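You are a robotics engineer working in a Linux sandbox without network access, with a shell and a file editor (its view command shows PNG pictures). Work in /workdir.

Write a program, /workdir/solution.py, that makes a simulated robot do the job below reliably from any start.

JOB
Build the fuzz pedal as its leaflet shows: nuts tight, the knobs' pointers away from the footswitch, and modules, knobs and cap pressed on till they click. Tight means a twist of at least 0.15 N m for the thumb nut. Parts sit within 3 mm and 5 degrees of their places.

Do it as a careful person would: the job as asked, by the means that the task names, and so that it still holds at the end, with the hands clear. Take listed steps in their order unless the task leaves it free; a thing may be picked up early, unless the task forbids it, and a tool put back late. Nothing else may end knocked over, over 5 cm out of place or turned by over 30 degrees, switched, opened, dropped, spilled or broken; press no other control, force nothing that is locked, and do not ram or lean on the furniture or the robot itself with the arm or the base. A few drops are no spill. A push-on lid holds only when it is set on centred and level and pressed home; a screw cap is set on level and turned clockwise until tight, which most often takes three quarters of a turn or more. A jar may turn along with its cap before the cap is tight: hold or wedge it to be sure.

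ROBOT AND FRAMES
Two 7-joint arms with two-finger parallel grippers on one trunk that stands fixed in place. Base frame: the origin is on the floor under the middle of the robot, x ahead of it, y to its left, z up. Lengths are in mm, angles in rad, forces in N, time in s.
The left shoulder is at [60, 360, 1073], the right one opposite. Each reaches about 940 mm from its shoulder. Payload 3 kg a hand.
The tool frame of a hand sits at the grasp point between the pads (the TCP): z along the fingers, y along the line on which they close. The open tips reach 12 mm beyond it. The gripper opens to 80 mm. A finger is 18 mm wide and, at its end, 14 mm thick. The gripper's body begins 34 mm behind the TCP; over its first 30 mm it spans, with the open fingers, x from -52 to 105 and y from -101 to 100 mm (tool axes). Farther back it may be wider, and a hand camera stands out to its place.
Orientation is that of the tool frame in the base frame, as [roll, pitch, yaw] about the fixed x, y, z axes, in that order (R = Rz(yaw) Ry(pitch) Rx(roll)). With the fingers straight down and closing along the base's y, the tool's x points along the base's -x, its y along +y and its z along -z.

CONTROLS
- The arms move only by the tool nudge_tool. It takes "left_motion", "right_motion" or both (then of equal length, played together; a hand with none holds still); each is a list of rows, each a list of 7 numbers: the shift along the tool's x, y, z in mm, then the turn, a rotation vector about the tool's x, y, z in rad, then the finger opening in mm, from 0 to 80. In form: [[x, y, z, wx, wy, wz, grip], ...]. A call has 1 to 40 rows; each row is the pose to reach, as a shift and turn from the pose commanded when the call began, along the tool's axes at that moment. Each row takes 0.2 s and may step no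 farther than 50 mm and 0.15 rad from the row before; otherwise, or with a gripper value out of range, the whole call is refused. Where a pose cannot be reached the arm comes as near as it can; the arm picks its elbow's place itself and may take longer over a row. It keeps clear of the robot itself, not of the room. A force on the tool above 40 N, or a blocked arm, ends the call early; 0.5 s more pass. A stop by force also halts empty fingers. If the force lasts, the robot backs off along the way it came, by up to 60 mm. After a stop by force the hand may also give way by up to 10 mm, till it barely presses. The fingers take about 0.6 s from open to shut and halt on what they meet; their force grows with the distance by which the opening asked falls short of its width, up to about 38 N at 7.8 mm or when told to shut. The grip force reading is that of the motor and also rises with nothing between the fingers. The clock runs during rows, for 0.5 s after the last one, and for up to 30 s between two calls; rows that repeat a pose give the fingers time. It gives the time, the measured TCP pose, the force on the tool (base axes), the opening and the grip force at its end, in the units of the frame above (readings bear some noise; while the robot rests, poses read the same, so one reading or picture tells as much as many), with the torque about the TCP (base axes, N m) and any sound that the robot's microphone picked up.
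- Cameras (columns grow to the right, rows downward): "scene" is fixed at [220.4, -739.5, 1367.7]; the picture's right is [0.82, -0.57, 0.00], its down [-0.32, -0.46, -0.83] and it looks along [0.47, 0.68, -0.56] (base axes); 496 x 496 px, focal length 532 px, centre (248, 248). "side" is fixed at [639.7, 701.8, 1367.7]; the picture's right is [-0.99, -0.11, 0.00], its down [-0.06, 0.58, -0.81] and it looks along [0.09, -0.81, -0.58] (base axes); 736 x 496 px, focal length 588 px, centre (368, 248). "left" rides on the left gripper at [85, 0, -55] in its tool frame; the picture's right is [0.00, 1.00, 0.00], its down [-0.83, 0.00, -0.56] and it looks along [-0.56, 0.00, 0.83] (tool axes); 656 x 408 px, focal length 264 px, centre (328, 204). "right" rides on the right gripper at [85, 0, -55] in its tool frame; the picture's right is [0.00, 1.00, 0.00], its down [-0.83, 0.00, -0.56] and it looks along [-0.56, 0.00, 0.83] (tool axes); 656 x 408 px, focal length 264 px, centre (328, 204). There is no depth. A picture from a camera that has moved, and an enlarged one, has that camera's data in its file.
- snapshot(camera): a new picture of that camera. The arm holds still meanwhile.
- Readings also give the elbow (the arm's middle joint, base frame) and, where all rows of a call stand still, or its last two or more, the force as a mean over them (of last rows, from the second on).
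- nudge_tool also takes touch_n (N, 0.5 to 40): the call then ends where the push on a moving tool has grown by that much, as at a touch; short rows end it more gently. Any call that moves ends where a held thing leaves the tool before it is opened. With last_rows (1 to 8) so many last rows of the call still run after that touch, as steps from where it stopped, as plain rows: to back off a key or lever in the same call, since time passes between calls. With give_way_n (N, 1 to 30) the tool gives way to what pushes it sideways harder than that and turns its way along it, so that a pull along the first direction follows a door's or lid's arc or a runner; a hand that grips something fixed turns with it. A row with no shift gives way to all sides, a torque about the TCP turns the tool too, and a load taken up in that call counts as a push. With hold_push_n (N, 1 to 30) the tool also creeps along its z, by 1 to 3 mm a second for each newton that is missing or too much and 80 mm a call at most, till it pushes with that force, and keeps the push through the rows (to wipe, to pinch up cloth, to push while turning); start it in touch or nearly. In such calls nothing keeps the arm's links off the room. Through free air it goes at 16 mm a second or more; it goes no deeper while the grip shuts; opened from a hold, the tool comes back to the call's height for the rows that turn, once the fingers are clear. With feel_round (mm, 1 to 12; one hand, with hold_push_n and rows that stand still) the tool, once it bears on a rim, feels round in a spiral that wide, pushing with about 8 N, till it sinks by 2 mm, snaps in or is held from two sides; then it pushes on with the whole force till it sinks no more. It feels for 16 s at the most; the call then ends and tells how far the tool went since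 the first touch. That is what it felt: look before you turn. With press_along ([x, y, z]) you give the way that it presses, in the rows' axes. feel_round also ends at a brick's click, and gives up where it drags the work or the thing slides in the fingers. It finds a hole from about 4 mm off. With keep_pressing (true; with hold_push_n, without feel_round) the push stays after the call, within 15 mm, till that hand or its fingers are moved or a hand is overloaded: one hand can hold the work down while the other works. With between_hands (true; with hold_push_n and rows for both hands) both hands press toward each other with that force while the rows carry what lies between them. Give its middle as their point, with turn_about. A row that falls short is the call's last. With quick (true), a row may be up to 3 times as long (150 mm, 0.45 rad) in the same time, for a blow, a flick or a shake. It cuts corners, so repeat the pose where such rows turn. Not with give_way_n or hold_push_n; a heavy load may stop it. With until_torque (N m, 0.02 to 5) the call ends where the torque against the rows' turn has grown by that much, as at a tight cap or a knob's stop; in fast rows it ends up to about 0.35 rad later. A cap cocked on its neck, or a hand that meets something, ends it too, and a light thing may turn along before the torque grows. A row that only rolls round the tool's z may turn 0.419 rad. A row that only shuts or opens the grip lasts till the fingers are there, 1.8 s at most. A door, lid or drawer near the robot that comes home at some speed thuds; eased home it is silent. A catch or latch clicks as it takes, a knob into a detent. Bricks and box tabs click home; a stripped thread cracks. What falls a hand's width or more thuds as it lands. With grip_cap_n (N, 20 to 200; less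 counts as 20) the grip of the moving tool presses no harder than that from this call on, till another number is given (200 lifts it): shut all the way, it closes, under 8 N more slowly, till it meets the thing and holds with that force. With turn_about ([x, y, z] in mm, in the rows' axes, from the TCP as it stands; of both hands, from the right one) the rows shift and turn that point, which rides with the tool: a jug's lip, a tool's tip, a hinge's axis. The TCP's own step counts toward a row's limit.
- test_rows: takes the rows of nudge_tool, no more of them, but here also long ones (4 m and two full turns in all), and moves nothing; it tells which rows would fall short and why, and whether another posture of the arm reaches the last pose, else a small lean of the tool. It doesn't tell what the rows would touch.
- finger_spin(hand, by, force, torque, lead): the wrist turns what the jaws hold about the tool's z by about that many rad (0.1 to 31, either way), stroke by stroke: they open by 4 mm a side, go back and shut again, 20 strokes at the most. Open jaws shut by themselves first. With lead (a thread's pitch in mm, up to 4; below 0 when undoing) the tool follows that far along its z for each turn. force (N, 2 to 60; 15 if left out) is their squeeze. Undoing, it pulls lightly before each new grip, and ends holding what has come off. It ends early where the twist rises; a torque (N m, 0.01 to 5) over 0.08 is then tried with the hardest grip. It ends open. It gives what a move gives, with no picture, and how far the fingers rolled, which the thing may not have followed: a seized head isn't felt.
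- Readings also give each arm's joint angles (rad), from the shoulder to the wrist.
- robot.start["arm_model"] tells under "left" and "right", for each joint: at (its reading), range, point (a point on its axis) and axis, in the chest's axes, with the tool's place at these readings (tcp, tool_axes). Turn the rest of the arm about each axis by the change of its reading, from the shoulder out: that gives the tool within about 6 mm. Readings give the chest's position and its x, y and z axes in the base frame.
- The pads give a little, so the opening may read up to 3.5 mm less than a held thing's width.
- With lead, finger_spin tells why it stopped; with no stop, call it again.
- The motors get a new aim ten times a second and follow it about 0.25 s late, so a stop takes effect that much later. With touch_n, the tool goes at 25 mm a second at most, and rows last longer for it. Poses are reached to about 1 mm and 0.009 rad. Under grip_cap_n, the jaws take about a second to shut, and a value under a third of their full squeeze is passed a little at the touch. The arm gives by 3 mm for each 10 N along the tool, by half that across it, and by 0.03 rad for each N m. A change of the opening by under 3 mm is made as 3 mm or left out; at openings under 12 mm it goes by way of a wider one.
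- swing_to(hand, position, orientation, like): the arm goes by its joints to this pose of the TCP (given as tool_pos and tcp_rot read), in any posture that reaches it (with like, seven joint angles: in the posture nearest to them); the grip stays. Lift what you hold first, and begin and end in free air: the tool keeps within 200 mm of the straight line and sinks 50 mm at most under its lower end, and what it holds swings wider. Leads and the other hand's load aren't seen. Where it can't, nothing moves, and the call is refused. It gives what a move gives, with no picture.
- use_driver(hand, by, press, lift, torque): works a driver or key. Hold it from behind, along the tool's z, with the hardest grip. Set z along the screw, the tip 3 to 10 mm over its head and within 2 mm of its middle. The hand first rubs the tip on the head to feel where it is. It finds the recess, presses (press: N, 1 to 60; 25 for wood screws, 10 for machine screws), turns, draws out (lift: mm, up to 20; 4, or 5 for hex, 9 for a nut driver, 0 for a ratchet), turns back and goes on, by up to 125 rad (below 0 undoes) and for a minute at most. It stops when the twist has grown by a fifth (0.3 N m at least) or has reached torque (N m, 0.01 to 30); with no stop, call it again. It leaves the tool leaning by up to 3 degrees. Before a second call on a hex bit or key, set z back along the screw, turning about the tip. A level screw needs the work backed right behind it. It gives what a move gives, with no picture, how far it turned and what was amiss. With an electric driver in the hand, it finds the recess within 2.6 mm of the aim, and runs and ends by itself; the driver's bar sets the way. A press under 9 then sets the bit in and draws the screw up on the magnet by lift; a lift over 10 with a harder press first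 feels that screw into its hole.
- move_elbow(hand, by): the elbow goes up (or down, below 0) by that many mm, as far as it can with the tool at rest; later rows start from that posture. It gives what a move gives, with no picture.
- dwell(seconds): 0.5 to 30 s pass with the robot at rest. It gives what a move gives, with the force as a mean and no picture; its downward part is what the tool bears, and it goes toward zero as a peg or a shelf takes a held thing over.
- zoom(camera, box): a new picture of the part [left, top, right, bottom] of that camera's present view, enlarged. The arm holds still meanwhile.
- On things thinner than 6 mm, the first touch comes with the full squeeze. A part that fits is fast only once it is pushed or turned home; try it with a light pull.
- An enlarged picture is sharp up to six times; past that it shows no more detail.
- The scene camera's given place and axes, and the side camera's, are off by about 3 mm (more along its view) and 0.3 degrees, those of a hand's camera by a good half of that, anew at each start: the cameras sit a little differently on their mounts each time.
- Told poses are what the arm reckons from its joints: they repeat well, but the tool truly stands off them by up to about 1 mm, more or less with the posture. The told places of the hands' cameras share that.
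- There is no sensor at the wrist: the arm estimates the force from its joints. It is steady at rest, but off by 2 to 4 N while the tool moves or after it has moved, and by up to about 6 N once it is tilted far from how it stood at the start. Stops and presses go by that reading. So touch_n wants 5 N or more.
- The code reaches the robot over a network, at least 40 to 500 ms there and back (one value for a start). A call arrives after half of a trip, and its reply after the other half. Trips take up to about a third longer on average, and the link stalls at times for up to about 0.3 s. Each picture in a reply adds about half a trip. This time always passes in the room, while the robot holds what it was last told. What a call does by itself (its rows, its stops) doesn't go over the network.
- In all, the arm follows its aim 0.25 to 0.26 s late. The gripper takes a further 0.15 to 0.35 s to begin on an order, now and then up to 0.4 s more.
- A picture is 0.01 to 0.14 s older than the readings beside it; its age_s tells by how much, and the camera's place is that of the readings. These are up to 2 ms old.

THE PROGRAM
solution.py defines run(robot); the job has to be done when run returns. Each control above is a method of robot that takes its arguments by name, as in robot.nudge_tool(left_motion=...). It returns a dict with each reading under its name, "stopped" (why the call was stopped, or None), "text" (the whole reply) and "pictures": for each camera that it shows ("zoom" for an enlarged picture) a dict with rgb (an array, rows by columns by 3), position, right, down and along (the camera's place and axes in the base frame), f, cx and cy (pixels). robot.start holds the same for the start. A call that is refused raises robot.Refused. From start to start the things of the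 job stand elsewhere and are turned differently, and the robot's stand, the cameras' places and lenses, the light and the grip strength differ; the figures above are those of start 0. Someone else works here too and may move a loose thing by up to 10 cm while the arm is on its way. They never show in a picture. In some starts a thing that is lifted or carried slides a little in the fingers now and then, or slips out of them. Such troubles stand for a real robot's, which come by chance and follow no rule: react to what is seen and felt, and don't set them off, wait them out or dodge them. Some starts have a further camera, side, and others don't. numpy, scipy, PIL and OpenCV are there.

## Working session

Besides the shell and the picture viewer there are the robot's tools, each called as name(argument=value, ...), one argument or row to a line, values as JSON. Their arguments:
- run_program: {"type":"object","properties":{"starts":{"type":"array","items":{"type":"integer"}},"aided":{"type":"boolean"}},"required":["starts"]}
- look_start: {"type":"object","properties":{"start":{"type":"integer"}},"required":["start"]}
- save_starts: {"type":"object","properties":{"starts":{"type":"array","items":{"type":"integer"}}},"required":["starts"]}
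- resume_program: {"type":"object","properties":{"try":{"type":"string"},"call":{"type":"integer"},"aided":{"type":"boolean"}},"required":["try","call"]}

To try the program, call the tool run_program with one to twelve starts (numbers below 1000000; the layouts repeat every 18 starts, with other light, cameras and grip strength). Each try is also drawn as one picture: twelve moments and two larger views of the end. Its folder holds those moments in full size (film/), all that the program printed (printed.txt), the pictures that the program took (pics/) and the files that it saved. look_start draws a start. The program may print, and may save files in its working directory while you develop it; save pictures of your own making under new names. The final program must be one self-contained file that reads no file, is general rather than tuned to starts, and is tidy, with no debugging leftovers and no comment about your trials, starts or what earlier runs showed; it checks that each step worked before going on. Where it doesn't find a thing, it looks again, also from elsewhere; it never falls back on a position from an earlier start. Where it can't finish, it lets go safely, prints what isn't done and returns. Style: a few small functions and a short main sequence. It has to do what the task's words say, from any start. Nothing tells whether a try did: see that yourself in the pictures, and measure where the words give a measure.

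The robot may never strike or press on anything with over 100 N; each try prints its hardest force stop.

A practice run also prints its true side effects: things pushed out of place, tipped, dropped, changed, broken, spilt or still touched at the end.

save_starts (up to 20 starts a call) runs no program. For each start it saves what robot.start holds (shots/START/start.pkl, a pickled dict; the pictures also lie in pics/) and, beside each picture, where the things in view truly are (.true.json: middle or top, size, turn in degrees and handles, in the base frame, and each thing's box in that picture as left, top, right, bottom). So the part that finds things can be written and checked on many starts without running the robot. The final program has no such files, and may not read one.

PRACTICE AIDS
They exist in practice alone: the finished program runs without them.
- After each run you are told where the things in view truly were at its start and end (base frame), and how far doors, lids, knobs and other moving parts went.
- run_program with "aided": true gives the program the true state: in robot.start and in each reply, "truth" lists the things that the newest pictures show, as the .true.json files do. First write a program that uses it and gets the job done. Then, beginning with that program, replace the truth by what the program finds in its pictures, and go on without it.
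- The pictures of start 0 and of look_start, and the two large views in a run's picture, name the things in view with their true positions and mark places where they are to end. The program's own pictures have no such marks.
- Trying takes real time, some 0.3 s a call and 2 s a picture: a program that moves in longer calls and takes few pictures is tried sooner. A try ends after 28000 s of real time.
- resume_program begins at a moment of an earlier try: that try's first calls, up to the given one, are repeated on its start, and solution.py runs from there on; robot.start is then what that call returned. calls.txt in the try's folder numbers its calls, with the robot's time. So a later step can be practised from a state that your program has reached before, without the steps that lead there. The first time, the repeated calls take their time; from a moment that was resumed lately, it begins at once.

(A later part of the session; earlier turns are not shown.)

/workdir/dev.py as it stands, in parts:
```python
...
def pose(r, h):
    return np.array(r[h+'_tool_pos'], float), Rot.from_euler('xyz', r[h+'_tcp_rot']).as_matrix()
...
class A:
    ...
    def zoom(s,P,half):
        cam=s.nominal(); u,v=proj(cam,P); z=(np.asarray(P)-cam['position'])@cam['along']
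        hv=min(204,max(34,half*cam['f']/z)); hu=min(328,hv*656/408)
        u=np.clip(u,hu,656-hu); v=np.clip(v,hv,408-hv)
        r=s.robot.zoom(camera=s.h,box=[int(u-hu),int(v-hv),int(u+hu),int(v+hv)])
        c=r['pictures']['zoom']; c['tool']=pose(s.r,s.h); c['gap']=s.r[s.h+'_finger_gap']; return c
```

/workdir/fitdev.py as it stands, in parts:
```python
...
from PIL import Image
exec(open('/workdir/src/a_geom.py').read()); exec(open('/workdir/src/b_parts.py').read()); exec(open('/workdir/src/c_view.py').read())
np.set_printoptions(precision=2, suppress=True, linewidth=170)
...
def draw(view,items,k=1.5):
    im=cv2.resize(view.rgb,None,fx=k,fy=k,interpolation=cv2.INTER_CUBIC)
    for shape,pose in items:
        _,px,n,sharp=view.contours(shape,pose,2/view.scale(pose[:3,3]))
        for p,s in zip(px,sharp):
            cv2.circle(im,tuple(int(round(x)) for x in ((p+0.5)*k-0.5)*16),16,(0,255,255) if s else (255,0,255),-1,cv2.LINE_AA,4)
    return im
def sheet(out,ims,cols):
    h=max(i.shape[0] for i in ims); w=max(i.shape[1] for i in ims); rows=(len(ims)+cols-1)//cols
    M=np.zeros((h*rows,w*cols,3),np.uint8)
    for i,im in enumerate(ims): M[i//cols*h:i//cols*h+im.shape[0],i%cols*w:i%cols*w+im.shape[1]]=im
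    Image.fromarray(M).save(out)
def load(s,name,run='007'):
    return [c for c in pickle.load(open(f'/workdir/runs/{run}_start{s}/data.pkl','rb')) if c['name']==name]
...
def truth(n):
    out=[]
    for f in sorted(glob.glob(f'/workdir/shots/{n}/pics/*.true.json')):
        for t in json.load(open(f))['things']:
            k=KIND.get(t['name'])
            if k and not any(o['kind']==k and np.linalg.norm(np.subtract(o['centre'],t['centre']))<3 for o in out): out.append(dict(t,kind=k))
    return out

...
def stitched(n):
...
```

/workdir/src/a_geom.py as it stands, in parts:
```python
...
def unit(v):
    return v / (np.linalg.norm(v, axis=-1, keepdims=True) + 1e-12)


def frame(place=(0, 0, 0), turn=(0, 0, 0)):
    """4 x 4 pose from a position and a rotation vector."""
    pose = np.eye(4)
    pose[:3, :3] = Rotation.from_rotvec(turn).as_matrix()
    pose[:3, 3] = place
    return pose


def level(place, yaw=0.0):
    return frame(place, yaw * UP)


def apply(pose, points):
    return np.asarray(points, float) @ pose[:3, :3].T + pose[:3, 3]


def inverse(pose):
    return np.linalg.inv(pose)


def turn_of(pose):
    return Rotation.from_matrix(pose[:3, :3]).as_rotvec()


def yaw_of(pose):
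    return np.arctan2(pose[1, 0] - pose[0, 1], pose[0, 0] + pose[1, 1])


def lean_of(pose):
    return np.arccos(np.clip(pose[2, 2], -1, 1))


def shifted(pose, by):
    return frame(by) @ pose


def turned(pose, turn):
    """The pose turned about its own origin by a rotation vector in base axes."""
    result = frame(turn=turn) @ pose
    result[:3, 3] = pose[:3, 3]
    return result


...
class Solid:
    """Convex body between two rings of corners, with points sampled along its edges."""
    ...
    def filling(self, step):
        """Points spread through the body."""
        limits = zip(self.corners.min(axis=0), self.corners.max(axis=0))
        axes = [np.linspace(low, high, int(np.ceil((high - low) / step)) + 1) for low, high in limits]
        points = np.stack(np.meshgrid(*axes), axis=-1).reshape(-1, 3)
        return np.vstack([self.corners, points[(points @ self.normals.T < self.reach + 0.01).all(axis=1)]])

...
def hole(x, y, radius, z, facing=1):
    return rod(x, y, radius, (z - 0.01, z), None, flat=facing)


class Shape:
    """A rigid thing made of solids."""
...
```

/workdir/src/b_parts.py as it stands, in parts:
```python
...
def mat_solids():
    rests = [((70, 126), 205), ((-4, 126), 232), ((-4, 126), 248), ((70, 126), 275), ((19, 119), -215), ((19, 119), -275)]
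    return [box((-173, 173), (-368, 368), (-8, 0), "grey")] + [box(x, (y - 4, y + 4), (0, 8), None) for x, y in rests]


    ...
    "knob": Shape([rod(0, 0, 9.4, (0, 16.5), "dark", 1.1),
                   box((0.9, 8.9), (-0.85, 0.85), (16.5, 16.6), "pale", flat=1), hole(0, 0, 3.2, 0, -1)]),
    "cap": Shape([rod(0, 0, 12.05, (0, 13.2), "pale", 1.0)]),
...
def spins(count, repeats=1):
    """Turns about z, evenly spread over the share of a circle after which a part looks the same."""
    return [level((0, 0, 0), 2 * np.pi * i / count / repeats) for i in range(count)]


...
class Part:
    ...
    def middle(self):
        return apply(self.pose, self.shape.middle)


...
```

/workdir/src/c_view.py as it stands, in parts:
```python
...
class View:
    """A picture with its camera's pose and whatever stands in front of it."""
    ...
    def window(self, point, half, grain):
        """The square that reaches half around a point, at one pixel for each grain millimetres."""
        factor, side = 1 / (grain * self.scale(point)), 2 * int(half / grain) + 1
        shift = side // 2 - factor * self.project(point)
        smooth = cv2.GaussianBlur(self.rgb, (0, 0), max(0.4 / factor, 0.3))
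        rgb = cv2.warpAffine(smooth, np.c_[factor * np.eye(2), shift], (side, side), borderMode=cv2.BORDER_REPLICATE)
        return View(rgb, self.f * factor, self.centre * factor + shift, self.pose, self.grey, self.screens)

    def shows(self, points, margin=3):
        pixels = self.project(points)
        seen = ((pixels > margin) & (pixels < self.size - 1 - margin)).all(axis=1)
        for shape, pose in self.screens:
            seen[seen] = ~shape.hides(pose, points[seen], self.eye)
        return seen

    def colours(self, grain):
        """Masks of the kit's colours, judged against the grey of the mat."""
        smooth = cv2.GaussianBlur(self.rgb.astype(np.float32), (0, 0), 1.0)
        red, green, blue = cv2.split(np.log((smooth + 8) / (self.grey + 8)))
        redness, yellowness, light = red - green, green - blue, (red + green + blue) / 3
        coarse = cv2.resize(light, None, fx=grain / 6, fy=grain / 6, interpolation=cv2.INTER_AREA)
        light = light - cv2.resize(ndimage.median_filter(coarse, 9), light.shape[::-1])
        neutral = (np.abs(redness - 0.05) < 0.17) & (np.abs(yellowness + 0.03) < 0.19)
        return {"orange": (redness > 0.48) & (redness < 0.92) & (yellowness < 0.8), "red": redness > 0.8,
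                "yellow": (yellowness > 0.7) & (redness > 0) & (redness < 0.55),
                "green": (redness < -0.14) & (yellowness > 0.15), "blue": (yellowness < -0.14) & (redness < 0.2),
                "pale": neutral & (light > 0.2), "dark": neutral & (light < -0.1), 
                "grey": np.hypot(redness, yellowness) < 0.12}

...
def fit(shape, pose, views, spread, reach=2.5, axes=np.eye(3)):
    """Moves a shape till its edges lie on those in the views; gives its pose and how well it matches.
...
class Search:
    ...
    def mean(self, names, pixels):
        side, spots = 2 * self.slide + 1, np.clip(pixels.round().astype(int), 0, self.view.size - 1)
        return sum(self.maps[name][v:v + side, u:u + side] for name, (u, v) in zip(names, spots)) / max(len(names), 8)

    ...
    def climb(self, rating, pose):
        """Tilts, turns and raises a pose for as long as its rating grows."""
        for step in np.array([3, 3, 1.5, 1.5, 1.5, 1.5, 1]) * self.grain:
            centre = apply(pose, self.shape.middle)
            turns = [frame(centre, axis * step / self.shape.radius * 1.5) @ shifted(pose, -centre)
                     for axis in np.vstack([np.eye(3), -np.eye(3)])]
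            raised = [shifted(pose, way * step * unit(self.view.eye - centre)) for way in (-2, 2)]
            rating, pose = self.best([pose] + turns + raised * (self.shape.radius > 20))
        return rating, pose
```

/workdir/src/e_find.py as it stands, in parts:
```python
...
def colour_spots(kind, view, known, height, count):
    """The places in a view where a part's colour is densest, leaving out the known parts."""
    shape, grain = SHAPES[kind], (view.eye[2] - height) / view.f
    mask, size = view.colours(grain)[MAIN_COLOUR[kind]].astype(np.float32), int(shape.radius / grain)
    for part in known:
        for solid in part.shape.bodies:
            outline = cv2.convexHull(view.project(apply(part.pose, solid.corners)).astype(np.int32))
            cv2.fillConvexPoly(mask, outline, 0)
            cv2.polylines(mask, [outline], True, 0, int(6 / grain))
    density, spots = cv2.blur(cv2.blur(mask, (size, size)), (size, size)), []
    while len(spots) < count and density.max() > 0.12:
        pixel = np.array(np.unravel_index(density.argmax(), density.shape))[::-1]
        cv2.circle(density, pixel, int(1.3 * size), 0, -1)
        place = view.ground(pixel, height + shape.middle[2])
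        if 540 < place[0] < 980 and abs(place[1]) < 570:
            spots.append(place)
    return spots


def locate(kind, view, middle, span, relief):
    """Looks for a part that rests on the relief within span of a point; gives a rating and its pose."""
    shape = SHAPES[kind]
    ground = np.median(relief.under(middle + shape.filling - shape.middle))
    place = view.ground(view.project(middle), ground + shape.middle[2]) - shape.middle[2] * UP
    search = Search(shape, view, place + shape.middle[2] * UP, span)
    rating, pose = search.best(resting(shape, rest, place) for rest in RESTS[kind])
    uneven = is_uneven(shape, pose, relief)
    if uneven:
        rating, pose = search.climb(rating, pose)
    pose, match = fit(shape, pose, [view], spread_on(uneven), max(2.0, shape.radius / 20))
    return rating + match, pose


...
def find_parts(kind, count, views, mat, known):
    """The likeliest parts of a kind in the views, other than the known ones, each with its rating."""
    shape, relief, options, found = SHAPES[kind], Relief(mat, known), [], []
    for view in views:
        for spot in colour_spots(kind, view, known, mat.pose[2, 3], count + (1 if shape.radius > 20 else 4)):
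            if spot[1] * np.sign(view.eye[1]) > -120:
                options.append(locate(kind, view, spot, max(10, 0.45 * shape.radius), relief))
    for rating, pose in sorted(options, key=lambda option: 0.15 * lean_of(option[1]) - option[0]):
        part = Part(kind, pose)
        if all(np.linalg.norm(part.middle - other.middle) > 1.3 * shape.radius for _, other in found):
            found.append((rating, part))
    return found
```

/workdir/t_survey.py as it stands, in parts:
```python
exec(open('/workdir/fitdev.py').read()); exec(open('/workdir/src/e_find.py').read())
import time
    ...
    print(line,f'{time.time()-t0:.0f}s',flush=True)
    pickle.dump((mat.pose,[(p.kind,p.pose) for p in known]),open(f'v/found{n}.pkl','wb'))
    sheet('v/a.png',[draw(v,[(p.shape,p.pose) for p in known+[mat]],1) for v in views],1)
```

```bash
cd /workdir && sed -i 's/self.best(\[pose\] + turns + raised \* (self.shape.radius > 20))/self.best([pose] + turns + (raised if self.shape.radius > 20 else []))/' src/c_view.py
export OMP_NUM_THREADS=1; python3 t_survey.py 0 1 2 3 4 5 6 7 8 > o1.txt & python3 t_survey.py 9 10 11 12 13 14 15 16 17 > o2.txt; wait; cat o1.txt o2.txt
```

```text
L0 mat [ 752. -114.  746.] case 2.19 [1.07] lid 1.98 boar 1.76 batt 2.34 BAD(e2 dy0 lean3/0) [0.92] red 2.26 yell 2.43 [1.41] nut 2.04 1.90 cap 1.80 [1.14] knob 2.30 1.74 1.57 [1.29] 9s
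L1 mat [755. -62. 748.] case 2.18 [1.09] lid 2.02 boar 1.52 batt 2.05 BAD(e4 dy1 lean9/0) [1.02] red 2.29 yell 2.41 [1.60] nut 2.12 2.02 cap 1.84 [1.27] knob 2.07 1.98 1.62 [1.49] 10s
L2 mat [753. -10. 747.] case 2.13 [1.18] lid 2.15 boar 1.67 batt 2.08 [1.04] red 2.14 yell 2.06 [1.67] nut 2.45 2.07 cap 1.83 [1.14] knob 2.15 1.93 1.73 [1.68] 9s
L3 mat [752.  37. 745.] case 1.98 [1.21] lid 2.06 boar 1.63 batt 1.87 red 2.23 yell 2.05 [1.61] nut 1.89 1.88 cap 1.69 [1.11] knob 2.10 1.90 1.54 [1.18] 9s
L4 mat [755.  36. 747.] case 2.06 [1.20] lid 2.11 boar 1.76 batt 2.16 [1.00] red 2.36 yell 2.32 [1.52] nut 2.21 BAD(e3 dy166 lean12/0) 1.97 cap 1.76 [1.16] knob 1.95 1.92 1.64 [1.28] 8s
L5 mat [753. -17. 745.] case 2.07 [1.13] lid 2.10 boar 1.64 batt 1.99 BAD(e1 dy1 lean0/11) red 2.25 yell 2.35 [1.59] nut 2.08 2.01 cap 1.90 [1.15] knob 2.08 1.67 1.61 [1.05] 8s
L6 mat [750. -11. 746.] case 2.12 [1.10] lid 2.07 boar 1.63 batt 2.10 [0.90] red 2.37 yell 2.11 [1.35] nut 2.08 2.00 cap 1.88 [1.11] knob 2.00 1.70 1.59 [1.49] 8s
L7 mat [752.  87. 747.] case 2.09 [1.03] lid 2.05 boar 1.41 BAD(e9 dy-2 lean2/10) batt 2.17 BAD(e4 dy-0 lean4/0) red 2.41 yell 2.42 [1.59] nut 1.89 1.82 cap 1.67 [1.12] knob 1.91 1.87 1.63 [1.44] 8s
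L8 mat [752.  85. 747.] case 2.01 [1.12] lid 2.00 boar 1.71 batt 2.24 red 2.45 yell 2.38 [1.63] nut 1.84 1.83 cap 1.71 [1.15] knob 1.96 1.95 1.23 BAD(e213 dy-53 lean80/0) [1.07] 10s
L9 mat [752. -64. 746.] case 2.14 [1.12] lid 2.11 boar 1.68 batt 2.09 [0.78] red 2.39 yell 2.25 [1.38] nut 1.97 1.95 cap 1.92 [1.13] knob 1.80 1.75 1.49 [1.48] 9s
L10 mat [ 753. -120.  746.] case 1.92 [1.12] lid 2.06 boar 1.63 batt 2.06 [0.92] red 2.38 BAD(e7 dy179 lean90/90) yell 2.15 [1.59] nut 1.87 1.80 cap 1.75 BAD(e10 dy11 lean0/0) [1.15] knob 1.88 1.77 1.37 [1.35] 10s
L11 mat [753.  35. 748.] case 2.10 [1.28] lid 2.15 boar 1.73 batt 2.19 [1.07] red 2.41 yell 2.33 BAD(e1 dy-176 lean96/90) [1.46] nut 1.96 1.83 cap 1.84 [1.18] knob 1.88 1.88 1.75 [1.25] 9s
L12 mat [753. -64. 749.] case 2.14 [1.14] lid 2.08 boar 1.73 batt 2.03 [1.05] red 2.40 yell 2.37 [1.72] nut 2.03 1.95 cap 1.93 [1.18] knob 2.10 2.04 1.98 [1.20] 10s
L13 mat [752. -14. 745.] case 2.01 [1.09] lid 1.93 boar 1.77 batt 2.02 red 2.40 yell 2.37 [1.55] nut 1.97 1.78 cap 2.02 [1.19] knob 2.19 BAD(e6 dy14 lean0/0) 1.75 1.63 BAD(e460 dy-37 lean93/0) [1.39] 8s
L14 mat [753.  36. 749.] case 2.04 [1.17] lid 2.10 boar 1.53 BAD(e3 dy2 lean5/0) batt 2.13 [0.89] red 2.43 yell 2.14 [1.70] nut 1.98 1.94 cap 2.04 [1.15] knob 2.07 2.04 1.62 [1.37] 8s
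L15 mat [753.  85. 746.] case 2.07 [1.04] lid 2.02 [1.14] boar 1.78 batt 2.10 red 2.34 BAD(e1 dy169 lean95/90) yell 2.29 [1.69] nut 2.00 2.00 cap 1.90 [1.13] knob 2.02 1.94 1.78 [1.17] 8s
L16 mat [754. -65. 747.] case 2.19 [1.12] lid 2.17 boar 1.53 batt 2.05 red 2.28 yell 2.29 [1.50] nut 2.24 1.96 [1.50] cap 1.98 [1.12] knob 2.05 1.74 1.59 [1.22] 8s
L17 mat [755.  36. 747.] case 2.08 [0.99] lid 2.01 boar 1.52 batt 2.16 red 2.23 yell 2.27 [1.44] nut 2.17 1.89 cap 1.70 [1.16] knob 1.83 1.79 1.63 [1.49] 11s
```

```bash
cd /workdir && cat > t_knob.py <<'EOF'
exec(open('/workdir/fitdev.py').read()); exec(open('/workdir/src/e_find.py').read())
ims=[]
for n in map(int,sys.argv[1:]):
    views=stitched(n); m,ps=pickle.load(open(f'v/found{n}.pkl','rb')); mat=Part('mat',m); known=[Part(k,p) for k,p in ps if k!='knob']
    got=find_parts('knob',3,views,mat,known)[:5]; T=[t for t in truth(n) if t['kind']=='knob']
    items=[(r,p) for r,p in got]+[(0,Part('knob',level(np.array(t['centre'])-[0,0,8]))) for t in T if min(np.linalg.norm(p.middle-t['centre']) for _,p in got)>12]
    row=[]
    for r,p in items:
        v=views[0 if p.middle[1]>0 else 1].window(p.middle,22,0.2); im=draw(v,[(p.shape,p.pose)] if r else [],1); im=np.vstack([np.clip(v.rgb*1.5,0,255).astype(np.uint8),im])
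        ok=min(np.linalg.norm(p.middle-t['centre']) for t in T)<12
        cv2.putText(im,f'{r:.2f} {lean_of(p.pose):.1f} {"T" if ok else "F"}',(3,20),0,.7,(255,255,0),2); row.append(im)
    ims+=row+[row[0]*0]*(6-len(row))
sheet('v/a.png',ims,6)
EOF
python3 t_knob.py 8 9 10 13
```

```text
(no output)
```

View /workdir/v/a.png

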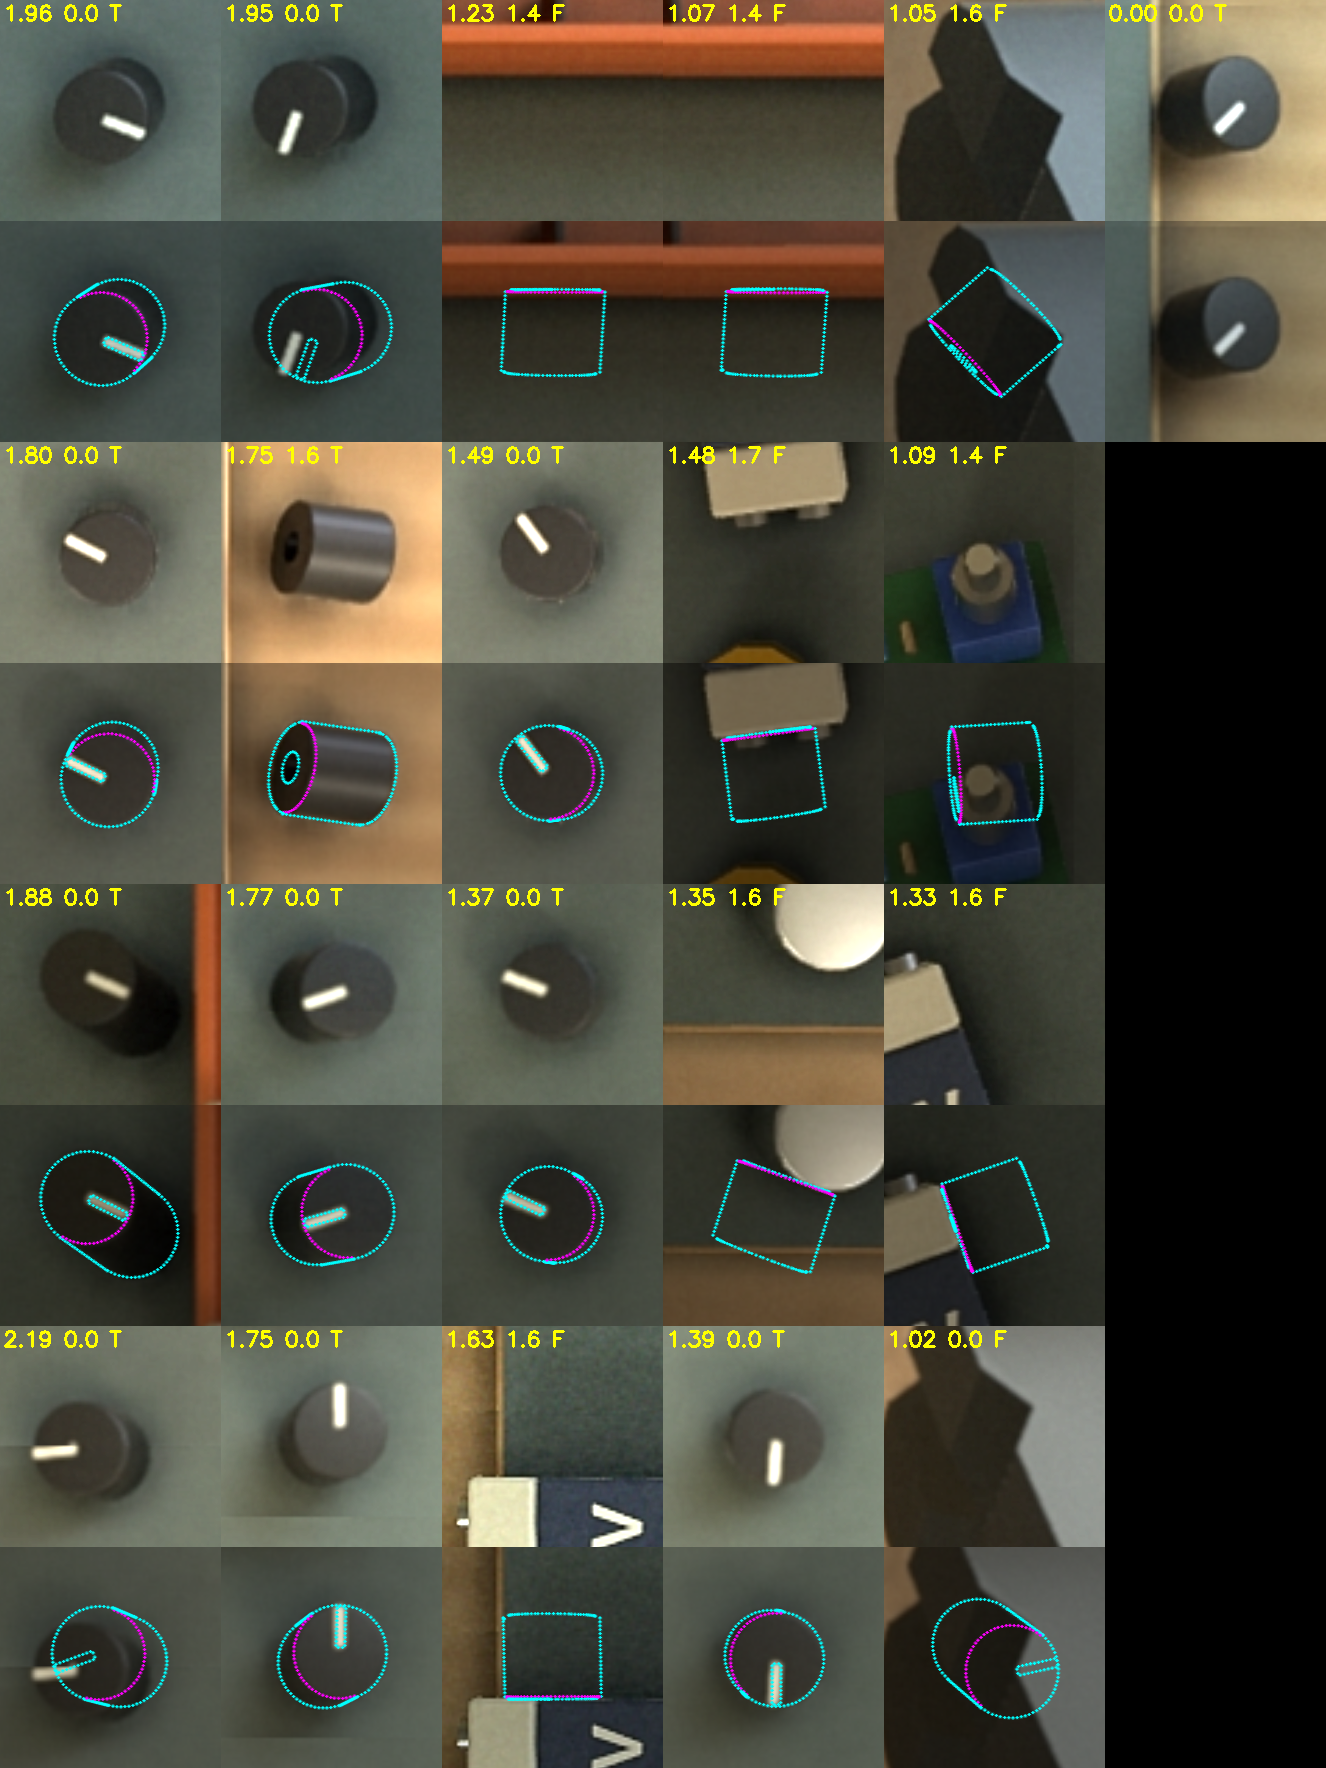

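```bash
cd /workdir && python3 - <<'EOF'
s=open('src/c_view.py').read()
s=s.replace('''        neutral = (np.abs(redness - 0.05) < 0.17) & (np.abs(yellowness + 0.03) < 0.19)
''','''        neutral = (np.abs(redness) < 0.23) & (np.abs(yellowness + 0.08) < 0.25)
''')
open('src/c_view.py','w').write(s)
s=open('src/b_parts.py').read()
s=s.replace("(-173, 173), (-368, 368)","(-172.5, 172.5), (-367.5, 367.5)").replace("hole(0, 0, 3.2, 0, -1)","hole(0, 0, 3.1, 0, -1)")
open('src/b_parts.py','w').write(s)
s=open('src/e_find.py').read()
s=s.replace("    return rating + match, pose\n","    return rating + match - 0.25 * uneven, pose\n").replace("0.15 * lean_of(option[1])","0.2 * lean_of(option[1])")
s=s.replace("if 540 < place[0] < 980 and abs(place[1]) < 570:","if 540 < place[0] < 980 and abs(place[1]) < 570 and view.shows(place[None])[0]:")
open('src/e_find.py','w').write(s)
EOF
cat > src/d_arm.py <<'EOF'


# ---------------------------------------------------------------- the hands

class Trouble(Exception):
    """A step did not go as planned."""


TIP = 12.0
DOWN = frame(turn=(0, np.pi, 0))
MOUNT = frame((85, 0, -55), (0, -np.radians(34.25), 0)) @ level((0, 0, 0), np.pi / 2)
# Edges of the two fingers that the hand's camera sees, in the tool frame with the jaws shut.
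FINGER_CORNERS = np.array([
    [(9, -13.9, 9.17), (9, -8.86, 9.55), (9, -8.95, -6.07), (9, -14.05, -6.07),
     (9, -15.43, -6.2), (10, -21.48, -16.81), (9, -7.27, -6.46), (-9, -7.27, -6.5)],
    [(9, 14.22, 9.33), (9, 9.09, 9.59), (9, 9.23, -6.18), (9, 14.31, -6.19),
     (9, 15.65, -6.01), (10, 21.51, -16.39), (9, 7.39, -6.57), (-9, 7.37, -6.57)]])
FINGER_EDGES = [(0, 1), (1, 2), (3, 0), (4, 5), (6, 7)]


def finger_solids():
    rings = [[(-x, 0, z), (x, 0, z), (x, y, z), (-x, y, z)]
             for x, y, z in ((11, 26, -34), (10, 21.5, -17), (9.2, 14.5, -5), (9.2, 14.2, TIP))]
    return [Solid(low, high, None) for low, high in zip(rings, rings[1:])]


FINGER = Shape(finger_solids())
PALM = np.vstack([box(*limits, None).filling(6) for limits in (
    ((-32, 32), (-101, 101), (-64, -34)), ((-52, -32), (-25, 25), (-70, -46)), ((60, 105), (-15, 15), (-80, -36)))])


def finger_poses(gap):
    return [spin @ frame((0, gap / 2, 0)) for spin in spins(2)]


def finger_points(gap):
    return np.vstack([apply(pose, FINGER.filling) for pose in finger_poses(gap)])


class FingerEdges:
    """The fingers' sharp edges at an opening, in the form that fit takes."""
    middle = MOUNT[:3, 3]

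    def __init__(self, gap):
        corners = FINGER_CORNERS + np.array([[(0, -gap / 2, 0)], [(0, gap / 2, 0)]])
        start, end = (corners[:, ends].reshape(-1, 3) for ends in np.transpose(FINGER_EDGES))
        shares = np.linspace(0.2, 0.8, 12)
        self.points = np.vstack([start + share * (end - start) for share in shares])
        self.along = np.vstack([unit(end - start)] * len(shares))

    def contours(self, pose, eye, gap):
        return apply(pose, self.points), self.along @ pose[:3, :3].T, np.ones(len(self.points), bool)


def hand_pose(place, yaw=0.0, tilt=(0, 0, 0)):
    """Fingers down, turned by yaw and then tilted by a rotation vector."""
    return frame(place, tilt) @ level((0, 0, 0), yaw) @ DOWN


def tilt_of(hand):
    axis = np.cross(-UP, hand[:3, 2])
    return unit(axis) * np.arctan2(np.linalg.norm(axis), -hand[2, 2])


def wrapped(angle):
    return (angle + np.pi) % (2 * np.pi) - np.pi


class Arm:
    """One arm with its gripper and camera. Its poses are reckoned from the camera's told place."""

    def __init__(self, robot, name):
        self.robot, self.name, self.side = robot, name, 1 if name == "left" else -1
        self.shoulder = np.array(robot.start["arm_model"][name]["point"][0]) + robot.start["chest position"]
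        self.mount, self.grey, self.opening = MOUNT, np.full(3, 60.0), 80.0
        self.offset, self.twist, self.held, self.hold = np.zeros(3), np.zeros(3), None, None
        self.focus = robot.start["pictures"][name]["f"]
        self.read(robot.start)

    def read(self, reply):
        turn = Rotation.from_euler("xyz", reply[self.name + "_tcp_rot"]).as_rotvec()
        self.told = frame(reply[self.name + "_tool_pos"], turn)
        self.pose = shifted(turned(self.told, self.twist), self.offset)
        self.gap, self.force = reply[self.name + "_finger_gap"], np.array(reply[self.name + "_wrist_force"])
        self.stopped, self.text = reply.get("stopped"), reply.get("text", "")

    def picture(self, box=None):
        """The whole view of the hand's camera, or a box of it enlarged."""
        if box is None:
            picture = self.robot.snapshot(camera=self.name)["pictures"][self.name]
        else:
            picture = self.robot.zoom(camera=self.name, box=[int(edge) for edge in box])["pictures"]["zoom"]
        axes = np.transpose([picture[name] for name in ("right", "down", "along")])
        self.pose = frame(picture["position"], Rotation.from_matrix(axes).as_rotvec()) @ inverse(MOUNT)
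        self.offset, self.twist = self.pose[:3, 3] - self.told[:3, 3], turn_of(self.pose @ inverse(self.told))
        fingers = [(FINGER, self.pose @ pose) for pose in finger_poses(self.gap)]
        return View(picture["rgb"], picture["f"], (picture["cx"] - 0.5, picture["cy"] - 0.5),
                    self.pose @ self.mount, self.grey, fingers)

    def close_up(self, points, margin):
        """An enlarged picture that holds the points with a margin."""
        local = apply(inverse(self.pose @ self.mount), points)
        pixels = self.focus * local[:, :2] / np.maximum(local[:, 2:], 30)
        low, high, whole = pixels.min(axis=0), pixels.max(axis=0), np.array([328, 204])
        half = whole * np.clip((((high - low) / 2 + margin * self.focus / local[:, 2].mean()) / whole).max(), 0.17, 1)
        middle = np.clip((low + high) / 2 + whole, half, 2 * whole - half)
        return self.picture([*(middle - half), *(middle + half)])

    def calibrate(self):
        """Finds how the camera really sits, from where it sees the open fingers."""
        view = self.picture((128, 159, 528, 408))
        view.screens = []
        seen, match = fit(FingerEdges(self.gap), self.pose, [view], [1.2] * 3 + [0.002] * 3, 3.5)
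        self.mount = inverse(seen) @ view.pose
        return match

    def heading(self, place):
        return np.arctan2(*(place - self.shoulder)[1::-1])

    def wrist_turn(self, hand):
        """How far the last joint stands from the middle of its range."""
        yaw = yaw_of(frame(turn=-tilt_of(hand)) @ hand @ DOWN)
        return wrapped(yaw - self.heading(hand[:3, 3]) + 0.85 * self.side)

    def effort(self, hand):
        """How awkward a pose of the hand is; infinite where it is out of reach."""
        place, fingers, tilt = hand[:3, 3], hand[:3, 2], np.linalg.norm(tilt_of(hand))
        back = self.shoulder - place
        stretch = np.linalg.norm(back + 207 * fingers - 88 * unit(back - fingers * (back @ fingers)))
        aside, turn = abs(wrapped(np.arctan2(fingers[1], fingers[0]) - self.heading(place))), abs(self.wrist_turn(hand))
        if stretch > 711 or turn > 2.5 or (tilt > 0.65 and aside > 0.2):
            return np.inf
        return tilt + max(0, stretch - 685) / 100 + 0.1 * max(0, turn - 1.5)

    def path(self, start, goal, step=45.0):
        """Evenly spaced poses from start to goal that keep the last joint within its range."""
        ends = [np.r_[hand[:3, 3], self.wrist_turn(hand) + self.heading(hand[:3, 3]) - 0.85 * self.side, tilt_of(hand)]
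                for hand in (start, goal)]
        change = ends[1] - ends[0]
        count = int(max(np.linalg.norm(change[:3]) / step, (abs(change[3]) + np.linalg.norm(change[4:])) / 0.14)) + 1
        return [hand_pose(way[:3], way[3], way[4:]) for way in np.linspace(*ends, count + 1)[1:]]

    def play(self, poses, **options):
        steps = [inverse(self.pose) @ pose for pose in poses]
        rows = [[float(value) for value in (*step[:3, 3], *turn_of(step), self.opening)] for step in steps]
        self.read(self.robot.nudge_tool(**{self.name + "_motion": rows}, **options))

    def move(self, goal, step=45.0, **options):
        """Moves in a line; gives False where the arm was stopped on the way."""
        for _ in range(12):
            poses = self.path(self.pose, goal, step)
            most = 20 if step > 10 else 38
            self.play(poses + [goal] * 2 if len(poses) <= most else poses[:most], **options)
            if self.stopped or len(poses) <= most:
                break
        return not self.stopped

    def go(self, goal, step=45.0, **options):
        """Moves through free air."""
        if not self.move(goal, step, **options) or np.linalg.norm(self.pose[:3, 3] - goal[:3, 3]) > 12:
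            raise Trouble(f"the {self.name} hand did not get where it was to go")

    def grip(self, opening):
        self.opening = float(opening)
        self.play([self.pose] * 2)
EOF
python3 - <<'EOF'
import pickle
d=pickle.load(open('/workdir/shots/8/start.pkl','rb')); print([k for k in d]); print(d['text'][:900])
EOF
```

```text
['stopped', 'text', 'time_s', 'left_tool_pos', 'left_tcp_rot', 'left_wrist_force', 'left_ft_torque', 'left_finger_gap', 'left_grip_force', 'left_joint angles', 'left_elbow', 'right_tool_pos', 'right_tcp_rot', 'right_wrist_force', 'right_ft_torque', 'right_finger_gap', 'right_grip_force', 'right_joint angles', 'right_elbow', 'chest position', 'chest axes', 'pictures', 'arm_model']
time_s: 0.0
left_tool_pos: [486.8, 228.9, 1033.0]
left_tcp_rot: [-3.14, 0.0, 3.14]
left_wrist_force: [0.0, 0.0, 0.0]
left_ft_torque: [0.0, 0.0, 0.0]
left_finger_gap: 80.0
left_grip_force: 0.1
left_joint angles: [0.147, -0.26, 0.147, 2.457, 0.049, 0.941, 0.258]
left_elbow: [56.0, 348.1, 1399.0]
right_tool_pos: [650.2, -246.0, 1098.8]
right_tcp_rot: [3.141, 0.0, -3.141]
right_wrist_force: [0.0, 0.0, 0.0]
right_ft_torque: [0.0, 0.0, 0.0]
right_finger_gap: 80.0
right_grip_force: 0.1
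right_joint angles: [0.108, 0.143, 0.087, 1.815, -0.014, 1.183, 0.201]
right_elbow: [185.0, -338.9, 1374.0]
chest position: [-0.1, 0.1, 1073.1]
chest axes: [[1.0, -0.0004, 0.0], [0.0004, 1.0, 0.0], [0.0, 0.0, 1.0]]
```

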